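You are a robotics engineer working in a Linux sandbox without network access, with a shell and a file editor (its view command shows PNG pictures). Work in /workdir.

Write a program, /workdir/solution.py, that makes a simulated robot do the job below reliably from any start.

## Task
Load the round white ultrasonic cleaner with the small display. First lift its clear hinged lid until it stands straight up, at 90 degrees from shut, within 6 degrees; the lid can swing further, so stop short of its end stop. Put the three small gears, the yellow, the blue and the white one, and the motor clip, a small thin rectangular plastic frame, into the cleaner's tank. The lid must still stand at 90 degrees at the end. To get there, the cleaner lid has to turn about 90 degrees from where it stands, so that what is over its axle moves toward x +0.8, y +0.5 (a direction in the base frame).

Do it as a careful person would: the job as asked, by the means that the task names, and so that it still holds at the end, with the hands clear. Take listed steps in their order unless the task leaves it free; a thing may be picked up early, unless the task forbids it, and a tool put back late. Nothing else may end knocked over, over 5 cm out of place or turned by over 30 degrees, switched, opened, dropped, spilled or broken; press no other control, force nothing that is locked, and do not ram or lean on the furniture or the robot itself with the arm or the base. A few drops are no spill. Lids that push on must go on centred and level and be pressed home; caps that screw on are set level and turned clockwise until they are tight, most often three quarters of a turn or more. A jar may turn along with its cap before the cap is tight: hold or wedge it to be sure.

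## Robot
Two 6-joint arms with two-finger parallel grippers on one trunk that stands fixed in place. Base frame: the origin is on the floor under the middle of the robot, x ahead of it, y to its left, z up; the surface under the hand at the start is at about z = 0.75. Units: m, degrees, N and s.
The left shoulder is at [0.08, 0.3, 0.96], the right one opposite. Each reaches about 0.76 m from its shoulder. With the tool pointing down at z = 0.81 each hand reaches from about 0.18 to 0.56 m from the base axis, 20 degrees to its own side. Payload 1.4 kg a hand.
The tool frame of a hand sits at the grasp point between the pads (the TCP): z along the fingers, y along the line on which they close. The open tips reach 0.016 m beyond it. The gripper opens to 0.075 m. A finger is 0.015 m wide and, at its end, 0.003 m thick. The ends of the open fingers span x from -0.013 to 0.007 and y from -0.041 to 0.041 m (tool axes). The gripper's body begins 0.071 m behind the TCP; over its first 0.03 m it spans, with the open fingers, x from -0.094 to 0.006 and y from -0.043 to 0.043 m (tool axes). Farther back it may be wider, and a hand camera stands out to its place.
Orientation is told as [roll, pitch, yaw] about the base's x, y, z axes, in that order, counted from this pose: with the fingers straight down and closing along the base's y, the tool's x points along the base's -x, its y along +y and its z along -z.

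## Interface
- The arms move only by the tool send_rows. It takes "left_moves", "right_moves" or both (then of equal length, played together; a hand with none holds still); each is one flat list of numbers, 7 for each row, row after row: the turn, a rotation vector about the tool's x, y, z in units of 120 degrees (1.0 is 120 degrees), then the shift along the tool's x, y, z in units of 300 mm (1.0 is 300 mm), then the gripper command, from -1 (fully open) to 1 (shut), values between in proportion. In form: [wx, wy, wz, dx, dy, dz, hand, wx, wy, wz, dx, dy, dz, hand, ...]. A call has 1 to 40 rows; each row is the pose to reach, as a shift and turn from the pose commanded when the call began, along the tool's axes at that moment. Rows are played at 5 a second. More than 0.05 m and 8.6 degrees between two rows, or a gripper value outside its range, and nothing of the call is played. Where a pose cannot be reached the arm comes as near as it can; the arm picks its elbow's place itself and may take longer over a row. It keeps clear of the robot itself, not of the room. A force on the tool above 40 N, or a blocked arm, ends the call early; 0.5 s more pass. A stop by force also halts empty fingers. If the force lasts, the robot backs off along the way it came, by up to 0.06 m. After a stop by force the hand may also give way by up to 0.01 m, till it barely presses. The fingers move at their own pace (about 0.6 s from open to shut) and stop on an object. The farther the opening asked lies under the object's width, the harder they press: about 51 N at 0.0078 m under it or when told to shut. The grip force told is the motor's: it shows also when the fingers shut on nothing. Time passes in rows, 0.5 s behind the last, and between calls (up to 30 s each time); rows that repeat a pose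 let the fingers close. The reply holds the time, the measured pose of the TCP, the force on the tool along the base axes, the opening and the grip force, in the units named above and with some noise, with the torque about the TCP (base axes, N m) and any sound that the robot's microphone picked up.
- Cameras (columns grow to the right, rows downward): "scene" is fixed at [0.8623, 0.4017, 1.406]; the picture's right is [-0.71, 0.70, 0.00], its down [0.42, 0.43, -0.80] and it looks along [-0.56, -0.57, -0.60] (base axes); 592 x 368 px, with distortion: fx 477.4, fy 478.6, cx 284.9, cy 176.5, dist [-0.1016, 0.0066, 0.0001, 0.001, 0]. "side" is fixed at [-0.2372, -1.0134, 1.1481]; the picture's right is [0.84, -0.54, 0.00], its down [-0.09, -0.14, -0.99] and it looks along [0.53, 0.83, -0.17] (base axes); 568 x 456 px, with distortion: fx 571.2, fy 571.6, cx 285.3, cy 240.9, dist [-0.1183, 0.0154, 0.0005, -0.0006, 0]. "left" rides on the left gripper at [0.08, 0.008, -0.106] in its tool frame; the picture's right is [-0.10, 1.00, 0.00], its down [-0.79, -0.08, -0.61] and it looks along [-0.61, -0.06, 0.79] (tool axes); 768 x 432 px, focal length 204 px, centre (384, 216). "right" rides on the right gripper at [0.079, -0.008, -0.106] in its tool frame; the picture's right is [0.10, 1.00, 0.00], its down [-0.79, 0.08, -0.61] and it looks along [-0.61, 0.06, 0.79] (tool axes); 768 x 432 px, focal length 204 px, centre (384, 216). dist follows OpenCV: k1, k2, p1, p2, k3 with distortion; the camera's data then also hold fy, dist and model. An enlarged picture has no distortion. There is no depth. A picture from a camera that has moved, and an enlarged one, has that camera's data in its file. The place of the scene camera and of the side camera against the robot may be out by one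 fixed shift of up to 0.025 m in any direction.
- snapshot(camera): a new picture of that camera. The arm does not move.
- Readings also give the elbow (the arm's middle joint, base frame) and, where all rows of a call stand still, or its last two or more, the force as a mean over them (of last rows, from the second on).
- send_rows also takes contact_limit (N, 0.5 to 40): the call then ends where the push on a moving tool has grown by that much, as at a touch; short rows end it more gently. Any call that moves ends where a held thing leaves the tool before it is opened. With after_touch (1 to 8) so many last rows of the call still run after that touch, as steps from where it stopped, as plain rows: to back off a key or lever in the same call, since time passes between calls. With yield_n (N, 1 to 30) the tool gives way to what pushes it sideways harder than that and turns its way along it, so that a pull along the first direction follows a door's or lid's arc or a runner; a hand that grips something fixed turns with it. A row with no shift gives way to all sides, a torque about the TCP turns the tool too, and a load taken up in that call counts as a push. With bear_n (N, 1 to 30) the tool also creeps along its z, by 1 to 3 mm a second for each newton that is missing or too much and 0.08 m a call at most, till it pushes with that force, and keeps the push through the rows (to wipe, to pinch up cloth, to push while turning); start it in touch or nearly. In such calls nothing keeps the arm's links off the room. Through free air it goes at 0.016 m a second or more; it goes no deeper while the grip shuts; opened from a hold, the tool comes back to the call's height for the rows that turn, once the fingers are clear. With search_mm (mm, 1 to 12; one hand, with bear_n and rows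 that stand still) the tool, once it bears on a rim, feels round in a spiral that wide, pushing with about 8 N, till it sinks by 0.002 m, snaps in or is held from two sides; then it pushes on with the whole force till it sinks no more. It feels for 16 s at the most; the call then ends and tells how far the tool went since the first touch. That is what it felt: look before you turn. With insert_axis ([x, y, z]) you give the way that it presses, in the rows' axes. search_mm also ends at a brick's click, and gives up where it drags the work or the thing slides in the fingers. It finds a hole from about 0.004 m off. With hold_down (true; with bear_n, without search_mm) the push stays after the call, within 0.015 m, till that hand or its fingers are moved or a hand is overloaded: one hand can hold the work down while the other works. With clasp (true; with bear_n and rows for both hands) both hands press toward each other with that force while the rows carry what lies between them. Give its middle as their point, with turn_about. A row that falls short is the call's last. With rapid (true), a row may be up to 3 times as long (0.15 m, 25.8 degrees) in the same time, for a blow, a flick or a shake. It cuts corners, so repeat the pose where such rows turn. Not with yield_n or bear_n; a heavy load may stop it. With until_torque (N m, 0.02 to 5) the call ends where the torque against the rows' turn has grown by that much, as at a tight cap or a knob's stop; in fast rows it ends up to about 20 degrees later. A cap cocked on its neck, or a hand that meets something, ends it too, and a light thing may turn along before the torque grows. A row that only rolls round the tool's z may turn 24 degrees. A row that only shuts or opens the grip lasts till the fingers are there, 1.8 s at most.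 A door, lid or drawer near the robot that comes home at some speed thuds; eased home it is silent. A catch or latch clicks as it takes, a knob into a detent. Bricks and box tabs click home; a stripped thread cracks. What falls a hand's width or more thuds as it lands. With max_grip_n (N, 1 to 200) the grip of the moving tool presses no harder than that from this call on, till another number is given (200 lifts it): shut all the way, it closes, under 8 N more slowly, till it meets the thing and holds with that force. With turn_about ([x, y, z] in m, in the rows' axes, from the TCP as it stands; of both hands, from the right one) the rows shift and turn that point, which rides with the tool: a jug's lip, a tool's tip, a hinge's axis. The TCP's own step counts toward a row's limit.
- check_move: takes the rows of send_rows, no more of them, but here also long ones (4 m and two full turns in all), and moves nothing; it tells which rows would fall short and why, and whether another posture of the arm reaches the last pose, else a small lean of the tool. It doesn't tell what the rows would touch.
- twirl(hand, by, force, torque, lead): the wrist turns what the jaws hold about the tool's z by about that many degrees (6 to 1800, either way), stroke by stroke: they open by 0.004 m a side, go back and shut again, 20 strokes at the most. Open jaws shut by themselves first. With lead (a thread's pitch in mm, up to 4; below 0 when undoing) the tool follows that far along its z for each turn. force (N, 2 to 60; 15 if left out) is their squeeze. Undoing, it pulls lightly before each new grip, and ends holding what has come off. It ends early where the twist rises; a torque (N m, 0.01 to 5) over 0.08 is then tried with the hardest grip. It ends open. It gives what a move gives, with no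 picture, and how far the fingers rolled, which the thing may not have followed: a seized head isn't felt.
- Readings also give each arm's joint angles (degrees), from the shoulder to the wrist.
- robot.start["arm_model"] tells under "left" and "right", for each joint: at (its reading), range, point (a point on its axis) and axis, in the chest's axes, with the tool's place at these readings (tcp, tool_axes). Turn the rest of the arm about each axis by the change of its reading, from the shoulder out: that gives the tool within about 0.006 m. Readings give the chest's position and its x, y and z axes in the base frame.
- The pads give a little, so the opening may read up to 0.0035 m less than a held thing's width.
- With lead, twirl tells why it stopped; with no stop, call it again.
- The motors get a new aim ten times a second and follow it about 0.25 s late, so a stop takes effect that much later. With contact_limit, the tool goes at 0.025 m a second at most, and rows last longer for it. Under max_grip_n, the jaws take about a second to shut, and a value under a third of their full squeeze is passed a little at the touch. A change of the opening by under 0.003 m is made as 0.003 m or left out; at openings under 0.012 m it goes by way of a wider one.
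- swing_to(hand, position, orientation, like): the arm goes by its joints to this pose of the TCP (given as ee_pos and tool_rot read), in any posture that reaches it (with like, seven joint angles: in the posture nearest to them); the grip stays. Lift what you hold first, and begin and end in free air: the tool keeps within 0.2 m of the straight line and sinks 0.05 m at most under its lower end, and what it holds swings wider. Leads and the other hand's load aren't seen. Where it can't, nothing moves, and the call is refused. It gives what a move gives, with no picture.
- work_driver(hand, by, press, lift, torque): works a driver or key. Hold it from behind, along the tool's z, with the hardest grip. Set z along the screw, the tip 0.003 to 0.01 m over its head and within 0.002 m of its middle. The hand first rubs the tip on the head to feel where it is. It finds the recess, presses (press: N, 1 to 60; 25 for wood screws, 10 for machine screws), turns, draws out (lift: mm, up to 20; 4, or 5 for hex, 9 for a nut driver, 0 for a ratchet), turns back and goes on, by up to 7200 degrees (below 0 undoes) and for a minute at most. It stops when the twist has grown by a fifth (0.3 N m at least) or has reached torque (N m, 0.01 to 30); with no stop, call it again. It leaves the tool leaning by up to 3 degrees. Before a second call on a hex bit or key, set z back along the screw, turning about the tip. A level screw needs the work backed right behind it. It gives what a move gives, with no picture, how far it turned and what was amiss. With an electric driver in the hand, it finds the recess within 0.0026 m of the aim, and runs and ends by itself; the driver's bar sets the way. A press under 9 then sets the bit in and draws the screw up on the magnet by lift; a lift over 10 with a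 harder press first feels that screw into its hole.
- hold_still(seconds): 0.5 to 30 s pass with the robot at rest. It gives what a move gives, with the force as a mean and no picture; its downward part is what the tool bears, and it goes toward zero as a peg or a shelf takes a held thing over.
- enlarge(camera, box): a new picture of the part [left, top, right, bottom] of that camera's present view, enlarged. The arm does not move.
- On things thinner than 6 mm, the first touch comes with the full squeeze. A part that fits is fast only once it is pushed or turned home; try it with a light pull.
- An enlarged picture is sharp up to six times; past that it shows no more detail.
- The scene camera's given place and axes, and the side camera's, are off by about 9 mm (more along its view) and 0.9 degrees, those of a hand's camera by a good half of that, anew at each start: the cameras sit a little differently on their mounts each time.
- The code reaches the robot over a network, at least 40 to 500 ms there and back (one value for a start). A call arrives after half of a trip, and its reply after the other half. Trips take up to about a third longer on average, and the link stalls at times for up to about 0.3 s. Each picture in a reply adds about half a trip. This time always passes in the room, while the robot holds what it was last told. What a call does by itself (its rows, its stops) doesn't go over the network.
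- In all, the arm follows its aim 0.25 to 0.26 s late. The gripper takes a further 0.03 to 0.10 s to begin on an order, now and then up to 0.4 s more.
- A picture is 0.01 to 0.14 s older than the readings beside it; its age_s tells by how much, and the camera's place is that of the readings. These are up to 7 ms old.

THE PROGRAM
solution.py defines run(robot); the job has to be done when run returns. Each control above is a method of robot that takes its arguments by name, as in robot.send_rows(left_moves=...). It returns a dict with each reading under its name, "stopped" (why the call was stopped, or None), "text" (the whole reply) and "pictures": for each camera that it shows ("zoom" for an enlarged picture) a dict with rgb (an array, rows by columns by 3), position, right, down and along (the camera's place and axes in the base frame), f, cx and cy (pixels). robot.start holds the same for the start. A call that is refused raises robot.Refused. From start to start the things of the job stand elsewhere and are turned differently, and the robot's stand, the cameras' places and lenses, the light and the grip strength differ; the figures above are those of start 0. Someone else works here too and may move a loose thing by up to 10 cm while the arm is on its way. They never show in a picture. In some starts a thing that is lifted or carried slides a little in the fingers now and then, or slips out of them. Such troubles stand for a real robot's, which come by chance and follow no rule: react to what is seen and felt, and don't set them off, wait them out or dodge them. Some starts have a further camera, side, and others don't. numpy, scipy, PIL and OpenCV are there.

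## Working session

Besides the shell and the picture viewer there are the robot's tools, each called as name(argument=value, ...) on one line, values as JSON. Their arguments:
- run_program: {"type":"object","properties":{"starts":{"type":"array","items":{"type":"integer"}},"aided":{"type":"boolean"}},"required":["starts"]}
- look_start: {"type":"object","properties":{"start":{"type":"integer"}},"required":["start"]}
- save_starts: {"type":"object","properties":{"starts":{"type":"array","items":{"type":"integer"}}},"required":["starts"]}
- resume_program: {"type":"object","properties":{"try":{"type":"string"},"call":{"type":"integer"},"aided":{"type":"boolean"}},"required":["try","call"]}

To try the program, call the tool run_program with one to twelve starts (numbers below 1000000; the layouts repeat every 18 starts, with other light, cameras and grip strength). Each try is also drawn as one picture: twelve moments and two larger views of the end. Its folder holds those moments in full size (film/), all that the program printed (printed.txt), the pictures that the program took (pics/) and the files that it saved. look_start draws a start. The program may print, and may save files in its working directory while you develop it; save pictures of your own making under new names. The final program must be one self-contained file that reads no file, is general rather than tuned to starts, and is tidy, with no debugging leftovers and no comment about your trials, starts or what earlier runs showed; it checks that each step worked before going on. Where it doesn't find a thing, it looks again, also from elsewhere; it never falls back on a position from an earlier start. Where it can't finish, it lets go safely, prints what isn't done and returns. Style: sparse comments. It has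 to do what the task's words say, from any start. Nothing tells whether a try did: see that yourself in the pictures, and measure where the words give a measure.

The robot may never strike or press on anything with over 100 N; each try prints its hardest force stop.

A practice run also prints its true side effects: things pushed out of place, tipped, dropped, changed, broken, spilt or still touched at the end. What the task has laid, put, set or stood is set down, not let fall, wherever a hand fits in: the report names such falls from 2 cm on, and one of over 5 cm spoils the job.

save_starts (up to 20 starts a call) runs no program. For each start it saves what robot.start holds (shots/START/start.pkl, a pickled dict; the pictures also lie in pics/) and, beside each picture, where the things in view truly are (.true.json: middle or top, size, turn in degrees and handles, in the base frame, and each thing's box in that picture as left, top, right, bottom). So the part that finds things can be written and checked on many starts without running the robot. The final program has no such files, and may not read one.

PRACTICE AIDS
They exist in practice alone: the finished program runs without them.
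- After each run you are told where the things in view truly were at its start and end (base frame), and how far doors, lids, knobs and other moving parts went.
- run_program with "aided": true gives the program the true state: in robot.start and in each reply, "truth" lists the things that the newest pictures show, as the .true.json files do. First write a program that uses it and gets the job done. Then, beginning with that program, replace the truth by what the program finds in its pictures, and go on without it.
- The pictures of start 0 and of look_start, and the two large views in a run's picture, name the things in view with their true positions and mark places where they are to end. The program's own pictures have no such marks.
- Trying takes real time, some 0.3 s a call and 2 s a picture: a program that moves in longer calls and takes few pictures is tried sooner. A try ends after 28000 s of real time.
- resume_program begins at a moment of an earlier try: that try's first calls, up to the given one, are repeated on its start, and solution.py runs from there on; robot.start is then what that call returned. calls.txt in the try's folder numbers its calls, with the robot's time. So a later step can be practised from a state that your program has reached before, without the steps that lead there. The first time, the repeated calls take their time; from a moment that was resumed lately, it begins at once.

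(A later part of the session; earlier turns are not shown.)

```bash
cd /workdir && cat src/i_job.py
```

```text
UPRIGHT, LID_SLACK, STEP_TIME = 90.0, 3.0, 450
# Poses of the right hand for a first look round: x, y, z, the tilt away from the arm's base, and the roll.
ROUND = [(0.33, -0.30, 0.93, 0, 0), (0.30, -0.17, 0.95, 0, -8), (0.35, -0.03, 0.94, 5, -33), (0.40, -0.08, 0.92, 0, 47),
         (0.48, -0.16, 0.93, 12, -8), (0.58, -0.17, 0.905, 27, 55), (0.61, -0.24, 0.895, 30, 0), (0.40, -0.24, 0.90, 0, -60)]


def steep(toward):
    return 3 * (np.minimum(toward[:, 2], 0.93) - 0.93)


def oblique(toward):
    return -3 * np.abs(toward[:, 2] - 0.82)


def overhead(toward):
    return 6 * (toward[:, 2] - 1)


class Scout:
    """Moves the cameras and keeps what they have seen."""

    def __init__(self, robot):
        self.arms = [Arm(robot, side) for side in ("right", "left")]
        self.room = Room(self.arms)
        self.calibration = Calibration([arm.model for arm in self.arms])
        self.pictures, self.hints, self.doubts, self.last_seen = [], [], [], {}
        self.cleaner_lost, self.fallen, self.around_load = True, set(), {}

    def travel(self, arm, goal, opening=None):
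        for other in self.arms:
            if other is not arm:
                self.park(other)
        arm.follow(self.room.route(arm, goal), 0.03 if len(arm.load) else 0.04, opening)

    def park(self, arm):
        if np.abs(arm.q - arm.chain.home).max() > 0.1:
            arm.follow(self.room.route(arm, arm.chain.home), 0.04)

    def note(self, picture):
        """Use a wide picture to calibrate the arm and to learn where parts may lie."""
        picture.view.update()
        self.calibration.add(picture)
        for hint in glimpses(picture, picture.view.place + 0.2 * picture.view.axes[:, 2], 0.25):
            hint.score += 0.3 * self.has_landed(hint)
            self.hints.append(hint)
        self.pictures.append(picture)
        self.room.map_table(self.pictures)

    def has_landed(self, hint):
        """Whether this may be a part that has fallen, lying where earlier pictures show bare table."""
        spot = plane_grid(hint.place, 0.004, 0.002, TABLE)
        return hint.name in self.fallen and sum(p.sample(p.wood, spot).min() > 0.9 for p in self.pictures) >= 2

    def look(self, arm):
        picture = arm.look(WIDE)
        self.note(picture)
        arm.view = picture.view
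        return picture

    def survey(self, arm):
        """Look round from fixed poses, which also calibrates the arm."""
        if arm.view:
            return
        mirror, pictures = np.sign(-arm.chain.points[0, 1]), [arm.look(WIDE)]
        for x, y, z, tilt, roll in ROUND:
            p = np.array([x, mirror * y, z])
            rot = attitude(heading(p - arm.chain.points[0]), tilt) @ turn(np.radians(-mirror * roll) * UP)
            q, reached = arm.reach(p, rot)
            if reached and self.room.gap(arm, q) > 0.02:
                self.travel(arm, q, OPEN)
                pictures.append(arm.look(WIDE))
        arm.model.wood, arm.model.tips_seen = wood_colour(pictures, self.pictures), find_fingertips(pictures)
        self.calibration.adjust()
        for picture in pictures:
            self.note(picture)
        self.calibration.fix_frame()
        arm.view = pictures[-1].view

    def view(self, target, radius, distance, merit=steep, avoid=()):
        """Bring a camera to where it sees a ball well, and take a wide picture. Gives the arm."""
        offers = [(*self.room.viewpoint(arm, target, radius, distance, merit, avoid), arm) for arm in self.arms[:1]]
        if offers[0][0] < -2.8:
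            score, q = self.room.viewpoint(self.arms[1], target, radius, distance, merit, avoid)
            offers.append((score - 1, q, self.arms[1]))
        score, q, arm = max(offers, key=lambda offer: offer[0])
        if not np.isfinite(score):
            raise Hopeless("no place to look from")
        self.survey(arm)
        self.travel(arm, q)
        self.look(arm)
        return arm

    def find_cleaner(self):
        """Find the cleaner from all pictures so far or, once it has been moved, from new ones."""
        known, first = self.room.cleaner, 0
        if known:
            first = len(self.pictures)
            for _ in range(4):
                self.view(known.middle, 0.15, 0.3, oblique, [picture.view.place for picture in self.pictures[first:]])
        for arm in self.arms:
            self.survey(arm)
            for spot in band_spots(self.pictures[first:]):
                cleaner, close = Cleaner(spot, known.angle if known else 0.0), []
                if cleaner.fit(self.pictures[first:]) < 4:
                    continue
                self.room.cleaner = cleaner
                for _ in range(2):
                    eyes = [picture.view.place for picture in close]
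                    close.append(self.view(spot, 0.1, 0.24, oblique, eyes).look_at(spot, 0.1))
                cleaner.fit(self.pictures[first:] + close)
                if any(cleaner.shift_seen(picture) is not None for picture in close):
                    self.cleaner_lost = False
                    return
        self.room.cleaner = known
        raise Hopeless("the cleaner is not to be seen")

    def cleaner_shift(self, arm):
        """What to add to a place at the cleaner to get the hand there, from a new look if that shows its body."""
        cleaner, picture = self.room.cleaner, self.look(arm)
        shift = cleaner.shift_seen(picture) if cleaner.in_view(picture) else np.zeros(3)
        if shift is None:
            self.cleaner_lost = True
            raise Trouble("the cleaner is not where it was")
        return shift - arm.drift(cleaner.middle)

    def measure_lid(self):
        """Correct the lid's angle by where its tab is seen against the cleaner's body."""
        cleaner, eyes = self.room.cleaner, []
        origin, axes = cleaner.lid_frame(cleaner.angle)
        scores = 0.5 * (np.abs(LID_ANGLES - cleaner.angle) < 10)

        def merit(toward):
            return steep(toward) - 2 * np.abs(np.abs(toward @ cleaner.axes[:, 0]) - 0.45)
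        for _ in range(5):
            eyes.append(self.view(origin + axes @ TAB_GRIP, 0.05, 0.17, merit, eyes).view.place)
            shift = cleaner.shift_seen(self.pictures[-1])
            if shift is not None:
                scores = scores + cleaner.lid_scores(self.pictures[-1], shift)
                best = LID_ANGLES[scores.argmax()]
                if scores.max() > max(1.5, scores[np.abs(LID_ANGLES - best) > 5].max() + 0.4):
                    cleaner.angle = best
                    return
        if scores.max() <= 0.5:
            self.cleaner_lost = True
            raise Trouble("the cleaner is not where it was")

    def likeliest(self, name):
        """The place with the most and best glimpses of a part, and their weight."""
        hints = [hint for hint in self.hints if hint.name == name]
        if not hints:
            return None, 0
        places, weights = np.array([hint.place for hint in hints]), np.array([hint.score for hint in hints]) ** 6
        support = (np.linalg.norm(places[:, None] - places, axis=-1) < 0.008) * weights
        total = support.sum(1) * [0.1 ** len(self.looks_in_vain(name, place)) for place in places]
        return np.average(places, 0, support[total.argmax()]), total.max()

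    def looks_in_vain(self, name, spot):
        return [eye for part, place, eye in self.doubts if part == name and np.linalg.norm(place - spot) < 0.015]

    def expect(self, name, place):
        self.last_seen[name] = place
        self.hints.append(Sighting(name, place * [1, 1, 0] + TABLE * UP, 1))

    def forget(self, spot):
        self.hints = [hint for hint in self.hints if np.linalg.norm(hint.place - spot) > 0.012]

    def unsettle(self, part):
        """Drop what is known of a part that is about to be touched."""
        self.forget(part.place)
        self.doubts = [doubt for doubt in self.doubts if doubt[0] != part.name]

    def confirm(self, arm, name, spot):
        """The part, if an enlarged picture shows it near a spot on the table, and whether the spot is bare."""
        picture = arm.look_at(spot, 0.045 if name == CLIP else 0.04)
        shapes = [shape for shape in glimpses(picture, spot, 0.045) if shape.name == name]
        shapes = sorted((s for s in shapes if np.linalg.norm(s.place - spot) < 0.025), key=lambda s: -s.score)
        for centre, half in [(spot, 0.015)] + [(shape.place, 0.006) for shape in shapes[:1]]:
            part = locate(picture, name, centre, half)
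            shape = max([s.score for s in shapes if np.linalg.norm(s.place - part.place) < 0.005], default=0)
            if part.score + shape > (1.35 if name == CLIP else 1.0):
                break
        else:
            part = next(filter(self.has_landed, shapes), None)
        if part:
            part.picture, self.last_seen[name] = picture, part.place
            part.tumbled = name in self.fallen and (part in shapes or part.score < 0.5)
            return part, False
        bare = picture.sample(picture.wood, plane_grid(spot, 0.014 if name == CLIP else 0.008, 0.001, TABLE)).mean() > 0.93
        if bare:
            self.forget(spot)
        return None, bare

    def find_on_rim(self, name):
        """A gear that has come to lie on the cleaner's rim; its yaw there is its heading from the middle."""
        cleaner = self.room.cleaner
        picture = self.view(cleaner.middle, 0.075, 0.22, overhead).look_at(cleaner.middle, 0.075)
        spots = cleaner.middle + (MOUTH + BODY) / 2 * along(np.arange(0, 360, 20))
        gear = max((toothed(picture, name, spot, 0.012) for spot in spots), key=lambda gear: gear.score)
        gear.picture, gear.yaw = picture, heading(gear.place - cleaner.middle)
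        return gear if gear.score > 0.35 else None

    def find(self, name):
        """Look at likely places, and from new standpoints, till the part is confirmed on the table."""
        centre = self.last_seen.get(name, self.room.cleaner.middle) * [1, 1, 0] + TABLE * UP
        near = name in self.fallen and self.room.cleaner.off_centre(centre) < 0.12
        if gear := near and name in GEARS and self.find_on_rim(name):
            return gear
        places = self.room.grid[10::28, 10::28][ndimage.maximum_filter(self.room.space, 21)[10::28, 10::28] > 0]
        places = [centre] + sorted(places, key=lambda place: np.linalg.norm(place - centre))
        for enough in (0.08, 0.004) * 14:
            spot, weight = self.likeliest(name)
            if weight < enough and places:
                with suppress(Hopeless):
                    self.view(places.pop(0), 0.12, 0.24)
            elif weight > 0.004:
                eye = spot + UP
                with suppress(Hopeless):
                    arm = self.view(spot, 0.04, 0.18, steep, self.looks_in_vain(name, spot))
                    part, eye = self.confirm(arm, name, spot)[0], arm.view.place
                    if part:
                        return part
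                self.doubts.append((name, spot, eye))
        raise Hopeless("the " + name + " is not to be seen")

    def find_in_tank(self, name, let_go):
        """The part, known by its looks, as something new on the tank's floor, or by lying where it was let go."""
        cleaner, eyes = self.room.cleaner, []
        inside = cleaner.off_centre(let_go) < MOUTH and let_go[2] < cleaner.middle[2]
        overhang = 0 if inside else 0.025 if name == CLIP else 0.005
        taken = np.any([mask for other, mask in self.around_load.items() if other != name], 0)
        for _ in range(2):
            picture = self.view(cleaner.floor, 0.05, 0.22, overhead, eyes).look_at(cleaner.floor, 0.055)
            eyes.append(picture.view.place)
            grid, covered = covering(picture, cleaner.floor)
            covered &= cleaner.in_sight(grid, eyes[-1], overhang)
            below = inside & (np.linalg.norm((grid - let_go)[..., :2], axis=-1) < 0.015)
            part = locate(picture, name, cleaner.floor, 0.043)
            clear = cleaner.in_sight(part.place, eyes[-1], overhang)
            found = [part] if clear and part.score > (0.6 if name == CLIP else 0.45) else []
            for new in (patches(covered & ~taken), patches(covered & below)):
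                if new.sum() * TANK_STEP ** 2 > 50e-6:
                    found.append(Sighting(name, grid[new].mean(0) - DISC_TOP * UP, 0, part.yaw))
            if found:
                self.around_load[name] = ndimage.binary_dilation(patches(covered), iterations=4)
                return found[0]
        return None


class Job:
    """The steps of the job, each checked and tried again where it fails."""

    def __init__(self, robot):
        self.robot, self.scout = robot, Scout(robot)
        self.arms, self.room = self.scout.arms, self.scout.room
        self.loader, self.picked, self.missed, self.blocked = self.arms[0], None, [], []
        self.let_go, self.in_tank, self.dropped = {}, {}, set()

    def approach(self, plan, opening=None):
        self.scout.survey(plan.arm)
        self.scout.travel(plan.arm, plan.arm.reach(plan.p + plan.way[0], plan.rot)[0], opening)

    def withdraw(self, arm):
        """Go back up the line that the hand came down."""
        plan = arm.way_out
        if not len(arm.load) and arm.asked < plan.opening:
            arm.set_jaws(plan.opening, 4)
        arm.go(plan.p + plan.away, plan.rot, 0.02)
        arm.way_out = None

    def swing_lid(self, arm, steps):
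        """Pinch the lid's tab by its sides and take it along its arc."""
        cleaner = self.room.cleaner
        plan = tab_plan(arm, *lid_poses(cleaner, *steps[0]))
        self.approach(plan, TAB_OPENING)
        shift, arm.way_out = self.scout.cleaner_shift(arm), plan
        arm.close_in(plan.p + shift, plan.rot, 0.5 * plan.away, [0.002, 0.003, 0.002])
        arm.set_jaws(0, 7, max_grip_n=5)
        if abs(arm.opening - 2 * TAB[1, 1]) > 0.005:
            raise Trouble("the fingers missed the lid's tab")

        def pinch_angle():
            p, rot = arm.pose()
            return cleaner.angle_of(p + rot @ PAD - shift)
        offset = pinch_angle() - cleaner.angle
        shares = np.linspace(0, len(steps) - 1, 4 * len(steps))[1:]
        fine = np.stack([np.interp(shares, np.arange(len(steps)), column) for column in steps.T], 1)
        p, rot = map(np.array, zip(*(lid_poses(cleaner, *step) for step in fine + [offset, 0, 0, 0])))
        try:
            arm.follow(arm.reach(p + shift, rot)[0], 0.008)
            short = UPRIGHT - (pinch_angle() - offset)
            if abs(short) > 1:
                arm.go(lid_poses(cleaner, *fine[-1] + [offset + 0.7 * short, 0, 0, 0])[0] + shift, rot[-1], 0.008)
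        finally:
            cleaner.angle, arm.way_out = pinch_angle() - offset, tab_plan(arm, *arm.pose())
        self.withdraw(arm)

    def raise_lid(self):
        """Measure the lid and swing it till it stands upright."""
        cleaner = self.room.cleaner
        for swings_left in (2, 1, 0):
            if cleaner.angle > 0:
                self.scout.measure_lid()
            if abs(cleaner.angle - UPRIGHT) < LID_SLACK or not swings_left:
                break
            cost, steps, arm = *plan_lid(self.room, self.arms[0], UPRIGHT), self.arms[0]
            if cost > 6:
                other_cost, other_steps = plan_lid(self.room, self.arms[1], UPRIGHT)
                if other_cost < cost - 5:
                    steps, arm = other_steps, self.arms[1]
            if steps is None:
                raise Trouble("the lid is out of reach")
            self.swing_lid(arm, steps)
        if abs(cleaner.angle - UPRIGHT) >= LID_SLACK:
            raise Trouble(f"the lid stands at {cleaner.angle:.0f} degrees")

    def choose_grasp(self, part):
        """The best grasp, if need be after more looks at what stands round the part."""
        fresh = [self.scout.pictures[-1], part.picture]
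        for looks_left in (2, 1, 0):
            clutter = Clutter(part, self.scout.pictures, fresh, self.room.cleaner)
            plan = plan_grasp(self.room, self.loader, part, clutter, failed=self.missed)
            if plan is None or plan.gap < -0.004 or (plan.gap < 0 and not looks_left):
                other = plan_grasp(self.room, self.other(self.loader), part, clutter, failed=self.missed)
                plan = max(filter(None, [plan, other]), key=lambda plan: plan.gap, default=None)
            if plan is None or plan.gap > 0.004 or not looks_left:
                break

            def telling(toward):
                return 0.5 * steep(toward) + 4 * self.room.against_table(clutter.looming, toward)
            arm = self.scout.view(part.place, 0.04, 0.18, telling, [picture.view.place for picture in fresh[::2]])
            seen = self.scout.confirm(arm, part.name, part.place)[0]
            fresh += [self.scout.pictures[-1], seen.picture] if seen else []
        if plan is None or plan.gap < -0.004:
            raise Trouble("the " + part.name + " is out of reach")
        return plan

    def other(self, arm):
        return self.arms[arm is self.arms[0]]

    def pick(self, part):
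        """Pinch a part and lift it. Gives the plan that was followed."""
        plan = self.choose_grasp(part)
        arm = plan.arm
        self.approach(plan, plan.opening)
        arm.way_out = plan
        if plan.tilt < 40:
            arm.go(plan.p + np.interp(plan.tilt, [15, 45], [0.4, 1]) * plan.away, plan.rot, 0.025)
        self.scout.look(arm)
        seen, bare = self.scout.confirm(arm, part.name, part.place)
        shift = (seen or part).place - part.place
        if bare or np.linalg.norm(shift) > 0.006:
            raise Trouble("the " + part.name + " has been moved")
        plan.p += shift - arm.drift(plan.p)
        self.scout.unsettle(part)
        self.missed.append(plan)
        creep = 0.002 * plan.rot[:, 2] * [1, 1, 0]  # Slanted fingers slide forward as they settle on the table.
        arm.close_in(plan.p - creep, plan.rot, 0.2 * plan.away, [0.0025, 0.003, 0.0015], press=0.005)
        arm.set_jaws(0, 7, max_grip_n=12)
        if not part.fills(arm.opening, plan.rot[:, 1]):
            self.withdraw(arm)
            self.scout.look(arm)
            raise Trouble("the fingers missed the " + part.name)
        arm.load, self.picked, self.missed = (part.corners() + shift - plan.p) @ plan.rot, (part.name, plan), []
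        self.withdraw(arm)
        return plan

    def set_down(self, name, plan):
        """Lower the load along the plan's way and let it go."""
        arm, path = plan.arm, [plan.arm.q]
        for offset in plan.way[1:]:
            path += list(arm.straight(plan.p + offset, plan.rot, path[-1]))
        arm.way_out = plan
        arm.follow(path[1:], 0.015)
        if np.linalg.norm(plan.p + plan.way[-1] - arm.pose()[0]) > 0.012:
            raise Trouble("something is in the hand's way")
        arm.close_in(plan.p, plan.rot, 0.2 * plan.away, [0.005, 0.005, 0.005])
        self.let_go[name], arm.load = plan.p + plan.rot @ arm.load.mean(0), NOTHING
        self.dropped.discard(name)
        self.withdraw(arm)

    def lay_aside(self, name, plan):
        """Set the load down as it was picked up, there or elsewhere."""
        plan.opening, plan.p = plan.arm.opening + RELEASE, plan.p + 0.001 * UP
        self.approach(plan)
        self.set_down(name, plan)
        self.scout.expect(name, self.let_go.pop(name))

    def load(self, name):
        """Bring a part into the tank, by way of the other hand if the one that reaches it fits in badly."""
        for may_hand_over in (True, False):
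            grasp = self.pick(self.scout.find(name))
            arm = grasp.arm
            plan = plan_placing(self.room, arm, grasp.rot, self.beside(name), self.blocked)
            if may_hand_over and (plan is None or plan.gap < 0.003):
                if handover := plan_handover(self.room, arm, name, grasp.tilt, self.scout.pictures):
                    self.loader = self.other(arm)
                    self.lay_aside(name, handover)
                    continue
            if plan is None:
                raise Trouble("the tank is out of reach")
            plan.way = way_over_rim(self.room, plan)
            self.approach(plan)
            plan.p += self.scout.cleaner_shift(arm)
            self.blocked.append(plan)
            return self.set_down(name, plan)

    def beside(self, name):
        return [part for other, part in self.in_tank.items() if other != name]

    def is_in_tank(self, name):
        """Whether a part that has left the fingers near the tank is seen in it."""
        near = name in self.let_go and self.room.cleaner.off_centre(self.let_go[name]) < 0.12
        if part := near and self.scout.find_in_tank(name, self.let_go[name]):
            self.in_tank[name] = part
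        return bool(part)

    def fetch(self, name):
        if self.blocked:
            self.raise_lid()
        if not self.is_in_tank(name):
            self.load(name)
        self.blocked = []
        if not self.is_in_tank(name):
            raise Trouble("the " + name + " is not seen in the tank")

    def recover(self):
        """After a failed step, get the hands back into free air, and empty."""
        for arm in self.arms:
            if len(arm.load):
                load, arm.load = arm.load, NOTHING
                arm.set_jaws(0, 5)
                arm.load = load if arm.opening > EMPTY else NOTHING
                if not len(arm.load):
                    name = self.picked[0]
                    self.let_go[name] = self.scout.last_seen[name] = arm.pose()[0]
                    self.scout.fallen.add(name)
                    if arm.pose()[0][2] > self.room.cleaner.floor[2] + 0.025:
                        self.dropped.add(name)
            if arm.way_out:
                self.withdraw(arm)
            if not arm.in_step:
                arm.regain_step()
            if len(arm.load):
                self.lay_aside(*self.picked)

    def clock(self):
        return max(arm.reply["clock"] for arm in self.arms)

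    def attempt(self, step, *arguments):
        """Do a step, anew if it fails. Gives what kept it from being done, or None."""
        patience, deadline = 8, self.clock() + STEP_TIME
        while patience > 0 and self.clock() < deadline:
            try:
                if self.scout.cleaner_lost:
                    self.scout.find_cleaner()
                return step(*arguments)
            except (Trouble, ValueError, self.robot.Refused) as error:
                trouble, patience = str(error), patience - (4 if isinstance(error, Hopeless) else 1)
            for _ in range(3):
                with suppress(Trouble, self.robot.Refused):
                    self.recover()
                    break
        return trouble

    def run(self):
        """Gives what is not done."""
        undone = {"opening the lid": self.attempt(self.raise_lid)}
        if undone["opening the lid"]:
            undone["loading the tank"] = "the lid is not open"
        else:
            for name in 2 * PARTS:
                if undone.get("loading the " + name, True):
                    undone["loading the " + name] = self.attempt(self.fetch, name)
            for name in self.dropped & set(self.in_tank):
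                undone["setting the " + name + " down"] = "it slipped from the fingers into the tank"
            undone["keeping the lid upright"] = self.attempt(self.raise_lid)
        for arm in self.arms:
            with suppress(Trouble, self.robot.Refused):
                self.scout.park(arm)
        return {step: trouble for step, trouble in undone.items() if trouble}


def run(robot):
    for step, trouble in Job(robot).run().items():
        print(f"Not done: {step} ({trouble})")
```

```bash
cd /workdir && cat src/a_geom.py src/c_hand.py src/d_arm.py
```

```text
"""Open the ultrasonic cleaner's lid to 90 degrees and set three gears and the motor clip into its tank."""
from contextlib import suppress
from functools import cached_property, lru_cache

import cv2
import numpy as np
from scipy import ndimage
from scipy.spatial import cKDTree
from scipy.spatial.transform import Rotation

TABLE, TABLE_STEP = 0.75, 0.005
UP = np.array([0.0, 0.0, 1.0])
DOWNWARD = np.diag([-1.0, 1.0, -1.0])
JOINTS = [0, 1, 3, 4, 5, 6]
RANDOM = np.random.default_rng(0)


class Trouble(Exception):
    """A step that could not be done."""


class Hopeless(Trouble):
    """A step that another try is unlikely to help with."""


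def unit(v):
    return v / np.linalg.norm(v, axis=-1, keepdims=True)


def turn(vector):
    return Rotation.from_rotvec(vector).as_matrix()


def turn_of(matrix):
    return Rotation.from_matrix(matrix).as_rotvec()


def squared_up(matrix):
    u, _, v = np.linalg.svd(matrix)
    return u @ v


def heading(v):
    return np.degrees(np.arctan2(v[1], v[0]))


def along(degrees):
    a = np.radians(degrees)
    return np.stack([np.cos(a), np.sin(a), 0 * a], -1)


def attitude(yaw, tilt):
    """Tool axes with level jaws, the fingers leaning out by tilt toward the heading yaw."""
    yaw, tilt = np.broadcast_arrays(yaw, tilt)
    angles = np.stack([0 * yaw, -tilt, yaw], -1)
    return Rotation.from_euler("xyz", angles, degrees=True).as_matrix() @ DOWNWARD


def skew(v):
    return np.cross(np.eye(3), np.asarray(v)[..., None, :])


class Chain:
    """Kinematics of one arm; joint angles may come in batches."""

    def __init__(self, model, chest, axes):
        self.home = np.radians(model["at"])[JOINTS]
        self.low, self.high = np.radians(model["range"])[JOINTS].T
        self.points = chest + np.array(model["point"])[JOINTS] @ axes
        self.axes = unit(np.array(model["axis"])[JOINTS] @ axes)
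        self.tcp = chest + np.array(model["tcp"]) @ axes
        self.tool = squared_up((np.array(model["tool_axes"]) @ axes).T)
        upper, fore = self.points[2] - self.points[1], self.points[3] - self.points[2]
        straight = self.home[2] - np.arccos(unit(upper) @ unit(fore))
        self.low, self.high = self.low + np.radians(2.5), self.high - np.radians(2.5)
        self.low[2] = straight + np.radians(13)
        self.skews = skew(self.axes)

    def frames(self, q):
        """TCP, tool axes, and each joint's place and axis."""
        d = np.asarray(q) - self.home
        rot, shift = np.eye(3), np.zeros(d.shape[:-1] + (3,))
        points, axes = [], []
        for j, k in enumerate(self.skews):
            points.append(rot @ self.points[j] + shift)
            axes.append(rot @ self.axes[j] + 0 * shift)
            a = d[..., j, None, None]
            rot = rot @ (np.eye(3) + np.sin(a) * k + (1 - np.cos(a)) * (k @ k))
            shift = points[-1] - rot @ self.points[j]
        return rot @ self.tcp + shift, rot @ self.tool, np.stack(points, -2), np.stack(axes, -2)

    def strain(self, q):
        """A cost for joints near their limits."""
        return np.maximum(0, 1 - np.minimum(q - self.low, self.high - q) / 0.2).sum(-1)

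    @staticmethod
    def jacobian(p, points, axes):
        return np.concatenate([np.cross(axes, p[..., None, :] - points), axes], -1).swapaxes(-1, -2)

    def solve(self, p, rot, q=None, frames=None, rounds=30):
        """Joint angles for poses, and whether they reach them."""
        p, rot = np.asarray(p, float), np.asarray(rot)
        shape = np.broadcast_shapes(p.shape[:-1], rot.shape[:-2])
        p = np.broadcast_to(p, shape + (3,)).reshape(-1, 3)
        rot = np.broadcast_to(rot, shape + (3, 3)).reshape(-1, 3, 3)
        q = np.broadcast_to(self.home if q is None else q, shape + (6,)).reshape(-1, 6).copy()
        scale = np.array([1, 1, 1, 0.15, 0.15, 0.15])
        for _ in range(rounds):
            at, axes_now, points, axes = (frames or self.frames)(q)
            miss = np.hstack([p - at, turn_of(rot @ axes_now.swapaxes(1, 2))]) * scale
            reached = np.abs(miss).max(1) < 1e-4
            if reached.all():
                break
            jac = self.jacobian(at, points, axes) * scale[:, None]
            jt = jac.swapaxes(1, 2)
            step = np.linalg.solve(jt @ jac + 2e-5 * np.eye(6), jt @ miss[..., None])[..., 0]
            step /= np.maximum(1, np.abs(step).max(1, keepdims=True) / 0.4)
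            q = np.clip(q + step, self.low, self.high)
        return q.reshape(shape + (6,)), reached.reshape(shape)


def plane_grid(centre, half, step, z):
    n = int(round(half / step))
    offsets = np.arange(-n, n + 1) * step
    x, y = np.meshgrid(centre[0] + offsets, centre[1] + offsets, indexing="ij")
    return np.stack([x, y, np.full_like(x, z)], -1)


def climb(score, start, spread, rounds=12, count=100):
    """The values near start with the best score; score takes a batch of them."""
    best, spread = np.array(start, float), np.array(spread, float)
    for _ in range(rounds):
        tried = best + spread * RANDOM.normal(size=(count, len(best)))
        tried = tried[np.argsort(-score(tried))[:count // 10]]
        best, spread = tried.mean(0), 0.55 * spread + 0.45 * tried.std(0)
    return best, score(best[None])[0]


# A finger's outline in the tool's x and z, with its thickness there.
FINGER = np.array([[0.007, 0.016, 0.003], [-0.005, 0.016, 0.003], [0.007, -0.012, 0.008], [-0.033, -0.012, 0.008],
                   [0.007, -0.033, 0.017], [-0.055, -0.033, 0.017], [0.007, -0.05, 0.025], [-0.097, -0.05, 0.025],
                   [0.007, -0.068, 0.025], [-0.097, -0.068, 0.025]])


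def box(low, high):
    return np.array(np.meshgrid(*zip(low, high))).reshape(3, -1).T


def hand_parts(opening):
    """Corners of the hand's convex pieces in the tool frame."""
    parts = []
    for side in (-1, 1):
        for k in range(0, len(FINGER) - 2, 2):
            x, z, thick = FINGER[k:k + 4].T
            parts.append(np.vstack([np.c_[x, side * (opening / 2 + t), z] for t in (0 * thick, thick)]))
    return parts + [box((-0.097, -0.043, -0.09), (0.007, 0.043, -0.062)), box((-0.073, -0.029, -0.15), (-0.015, 0.029, -0.09))]


def hand_points(opening):
    """Points on the fingers, the gripper's body and the camera in the tool frame, for one or many openings."""
    levels = np.array([16, 13, 9, 4, -3, -12, -19, -26, -33, -37, -41, -45, -50, -68]) / 1000
    back, front = (np.stack([np.interp(levels, edge[:, 1], column) for column in edge.T], 1)
                   for edge in (FINGER[-2::-2], FINGER[::-2]))
    x, z, thick = np.vstack([back, (back + front) / 2, front]).T
    fingers = np.vstack([np.c_[x, side * t, z] for side in (-1, 1) for t in (0 * thick, thick)])
    body = np.array(np.meshgrid(np.linspace(-0.097, 0.007, 5), np.linspace(-0.043, 0.043, 4), [-0.09, -0.062]))
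    stalk = np.linspace([0, 0, -0.1], [0.07, 0, -0.118], 5)
    camera = np.array(np.meshgrid([0.074, 0.104], [-0.02, 0, 0.02], [-0.136, -0.106]))
    knob = box((-0.093, -0.015, -0.115), (-0.075, 0.015, -0.1))
    shut = np.vstack([fingers, body.reshape(3, -1).T, stalk, camera.reshape(3, -1).T, knob[::2]])
    travel = np.zeros_like(shut)
    travel[:len(fingers), 1] = np.repeat([-0.5, 0.5], len(fingers) // 2)
    return shut + np.multiply.outer(opening, travel)


def pinch_offset(rot):
    """From the TCP to the spot that the pads close over when the fingertips stand on the table."""
    corners = np.array([[0.007, 0, 0.004], [0.007, 0, 0.013], [0.005, 0, 0.016], [-0.004, 0, 0.016], [-0.012, 0, 0.008]])
    tip = np.vstack([np.linspace(a, b, int(np.linalg.norm(b - a) / 0.0004)) for a, b in zip(corners, corners[1:])])
    tip = tip @ rot.swapaxes(-1, -2)
    lowest = tip[..., 2:].min(-2)
    near = tip[..., 2:] < lowest[..., None, :] + 0.003
    return np.concatenate([(tip[..., :2] * near).sum(-2) / near.sum(-2), lowest], -1)


OPEN, EMPTY, NOTHING = 0.075, 0.0025, np.zeros((0, 3))
JOINT_LAG = np.radians([0.18, 0.62, 0.45, 0.22, 0.35, 0.2])
WIDE = (128, 0, 640, 288)


def camera_pose(data):
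    return np.array(data["position"], float), squared_up(np.c_[data["right"], data["down"], data["along"]])


class Arm:
    """One arm: its moves, made in joint space with the joints' friction allowed for, and its camera."""

    def __init__(self, robot, side):
        self.robot, self.side, start = robot, side, robot.start
        self.chain = Chain(start["arm_model"][side], np.array(start["chest position"]), np.array(start["chest axes"]))
        self.model = Model(self.chain)
        place, axes = camera_pose(start["pictures"][side])
        self.model.camera_place = self.chain.tool.T @ (place - self.chain.tcp)
        self.model.camera_axes = self.chain.tool.T @ axes
        self.q, self.in_step = self.chain.home.copy(), True
        self.read(start)
        self.aim, self.asked, self.load = self.q.copy(), OPEN, NOTHING
        self.view = self.way_out = None

    def read(self, reply):
        self.reply = reply
        self.opening = reply[self.side + "_grip_width"]
        self.angles = np.radians(reply[self.side + "_joint angles"])[JOINTS]
        rot = Rotation.from_euler("xyz", reply[self.side + "_tool_rot"], degrees=True).as_matrix() @ DOWNWARD
        self.fuse(np.array(reply[self.side + "_ee_pos"]), rot, 1500)

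    def fuse(self, p, rot, turn_weight):
        """Joint angles from their coarse readings and the finer reading of the pose."""
        q, weight = self.angles.copy(), np.r_[[1e4] * 3, [turn_weight] * 3, [1500] * 6]
        for _ in range(2):
            at, axes_now, points, axes = self.chain.frames(q)
            miss = np.r_[p - at, turn_of(rot @ axes_now.T), self.angles - q]
            jac = np.vstack([self.chain.jacobian(at, points, axes), np.eye(6)])
            q += np.linalg.lstsq(jac * weight[:, None], miss * weight, rcond=None)[0]
        self.model.last_way = np.clip(self.model.last_way + (q - self.q) / 0.002, -1, 1)
        self.q = q

    def pose(self):
        return self.model.frames(self.q)[:2]

    def send(self, aims, opening=None, **options):
        """Play one row for each set of joint angles."""
        self.asked = self.asked if opening is None else opening
        aims = np.vstack([self.aim, np.clip(aims, self.chain.low - 0.03, self.chain.high + 0.03)])
        while (too_long := np.flatnonzero(self.strides(aims, 0.046, 0.14) > 1)).size:
            aims = np.insert(aims, too_long + 1, (aims[too_long] + aims[too_long + 1]) / 2, 0)
        for batch in np.split(aims[1:], range(40, len(aims) - 1, 40)):
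            self.play(batch, **options)
        if self.astray():
            self.play(np.tile(self.aim, (8, 1)))
        if self.astray():
            self.in_step = False
            raise Trouble("the arm did not follow")

    def astray(self):
        return np.abs(self.aim - self.q).max() > 0.2 or self.strides(np.array([self.aim, self.q]), 0.028, 0.08)[0] > 1

    def play(self, aims, **options):
        p0, rot0, _, _ = self.chain.frames(self.aim)
        p, rot, _, _ = self.chain.frames(aims)
        grip = np.full(len(p), np.clip(1 - 2 * self.asked / OPEN, -1, 1))
        rows = np.c_[np.degrees(turn_of(rot0.T @ rot)) / 120, (p - p0) @ rot0 / 0.3, grip]
        self.read(self.robot.send_rows(**{self.side + "_moves": rows.ravel().tolist()}, **options))
        self.aim = aims[-1]
        if self.reply["stopped"]:
            self.aim, self.in_step = self.q.copy(), False
            raise Trouble("the arm was stopped: " + self.reply["stopped"])
        if len(self.load) and self.opening < EMPTY:
            raise Trouble("the fingers have lost their hold")

    def strides(self, path, shift, swing):
        """The steps of a path in units of a shift or a swing of the tool, whichever gives more."""
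        p, rot, _, _ = self.chain.frames(path)
        turned = np.linalg.norm(turn_of(rot[1:] @ rot[:-1].swapaxes(1, 2)), axis=1)
        return np.maximum(np.linalg.norm(np.diff(p, axis=0), axis=1) / shift, turned / swing)

    def regain_step(self):
        """After a stop the commanded pose is unknown: command the present one anew."""
        aim = self.q.copy()
        p, rot, _, _ = self.chain.frames(aim)
        angles = Rotation.from_matrix(rot @ DOWNWARD).as_euler("xyz", degrees=True)
        self.read(self.robot.swing_to(hand=self.side, position=p.tolist(), orientation=angles.tolist(),
                                      like=list(self.reply[self.side + "_joint angles"])))
        self.aim, self.in_step = aim, True

    def follow(self, path, speed=0.03, opening=None, **options):
        """Go through the joint angles of path, easing in and out, at most speed metres a row."""
        path = np.vstack([self.q, path])
        fine = np.vstack([path[:1]] + [np.linspace(a, b, 13)[1:] for a, b in zip(path, path[1:])])
        cost = np.maximum(self.strides(fine, speed, min(0.115, 9 * speed)), np.abs(np.diff(fine, axis=0)).max(1) / 0.13)
        clock = np.r_[0, np.cumsum(cost + 1e-9)]
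        count = int(np.ceil(clock[-1])) + 2
        pace = np.minimum(np.minimum(np.arange(1, count + 1), np.arange(count, 0, -1)) / 3, 1)
        while pace.sum() < clock[-1]:
            pace = np.insert(pace, len(pace) // 2, 1)
        ticks = np.cumsum(pace) / pace.sum() * clock[-1]
        wanted = np.stack([np.interp(ticks, clock, column) for column in fine.T], 1)
        lead, aims = np.clip((self.aim - self.q) / JOINT_LAG, -1, 1), []
        for before, now in zip(np.vstack([self.q, wanted]), wanted):
            lead = np.clip(lead + (now - before) / 0.002, -1, 1)
            aims.append(now + lead * JOINT_LAG)
        self.send(np.array(aims + aims[-1:]), opening, **options)

    def reach(self, p, rot):
        """Joint angles for poses in the arm's usual posture, and whether they reach them."""
        seed = self.chain.home + np.zeros(np.shape(p)[:-1] + (1,))
        out = p - self.chain.points[0]
        seed[..., 0] = np.arctan2(out[..., 1], out[..., 0])
        return self.model.solve(p, rot, seed)

    def straight(self, p, rot, start=None):
        """Joint angles along the straight way to a pose."""
        start = self.q if start is None else start
        p0, rot0, _, _ = self.model.frames(start)
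        swing = turn_of(rot @ rot0.T)
        n = int(max(np.linalg.norm(p - p0) / 0.01, np.linalg.norm(swing) / 0.08)) + 1
        share = np.arange(1, n + 1)[:, None] / n
        return self.model.solve(p0 + share * (p - p0), turn(share * swing) @ rot0, start)[0]

    def go(self, p, rot, speed, opening=None):
        self.follow(self.straight(p, rot), speed, opening)

    def close_in(self, p, rot, back, within, press=0.0):
        """Go straight to a pose; where friction leaves the tool off it, go back a little and aim beyond."""
        bias = np.zeros(3)
        for attempt in range(5):
            self.go(p + bias - press * UP, rot, 0.008)
            miss = p - self.pose()[0]
            miss[2] *= not press
            if np.linalg.norm(miss @ rot / within) < 1 + 0.15 * attempt:
                return
            if attempt and np.linalg.norm(miss) > 0.012:
                break
            bias += 0.6 * np.clip(miss, -0.004, 0.004)
            self.go(p + bias + back, rot, 0.012)
        raise Trouble("the hand does not get to its place")

    def set_jaws(self, opening, rows=3, **options):
        """The joints are eased first: under strain the hand would slide as the fingers move."""
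        self.send(np.tile(self.q, (2, 1)))
        self.send(np.tile(self.aim, (rows, 1)), opening, **options)

    def look(self, window):
        """A picture of a window of the camera's field, taken at rest."""
        for _ in range(3):
            data = self.robot.enlarge(camera=self.side, box=[float(v) for v in window])["pictures"]["zoom"]
            place, axes = camera_pose(data)
            rot, before = axes @ self.model.camera_axes.T, self.q
            self.fuse(place - rot @ self.model.camera_place, rot, 3000)
            if np.abs(self.q - before).max() < 0.002:
                break
        return Picture(data, View(self.model, self.q, self.opening))

    def look_at(self, point, radius):
        """An enlarged picture of a ball around a point, taken from the place of the last wide one."""
        local = (point - self.view.place) @ self.view.axes
        centre = np.array([384, 216]) + 204 * local[:2] / max(local[2], 0.02)
        half = np.clip(204 * radius * np.linalg.norm(local) / max(local[2], 0.02) ** 2, 36, 200) * np.array([16 / 9, 1])
        centre = np.clip(centre, half, [768, 432] - half)
        picture = self.look((*(centre - half), *(centre + half)))
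        picture.view.slack = self.view.slack
        picture.view.update()
        return picture

    def drift(self, p):
        """How far the hand, near the last view, truly is from where the model puts it."""
        return self.view.slack[:3] + np.cross(self.view.slack[3:], p - self.view.place)
```

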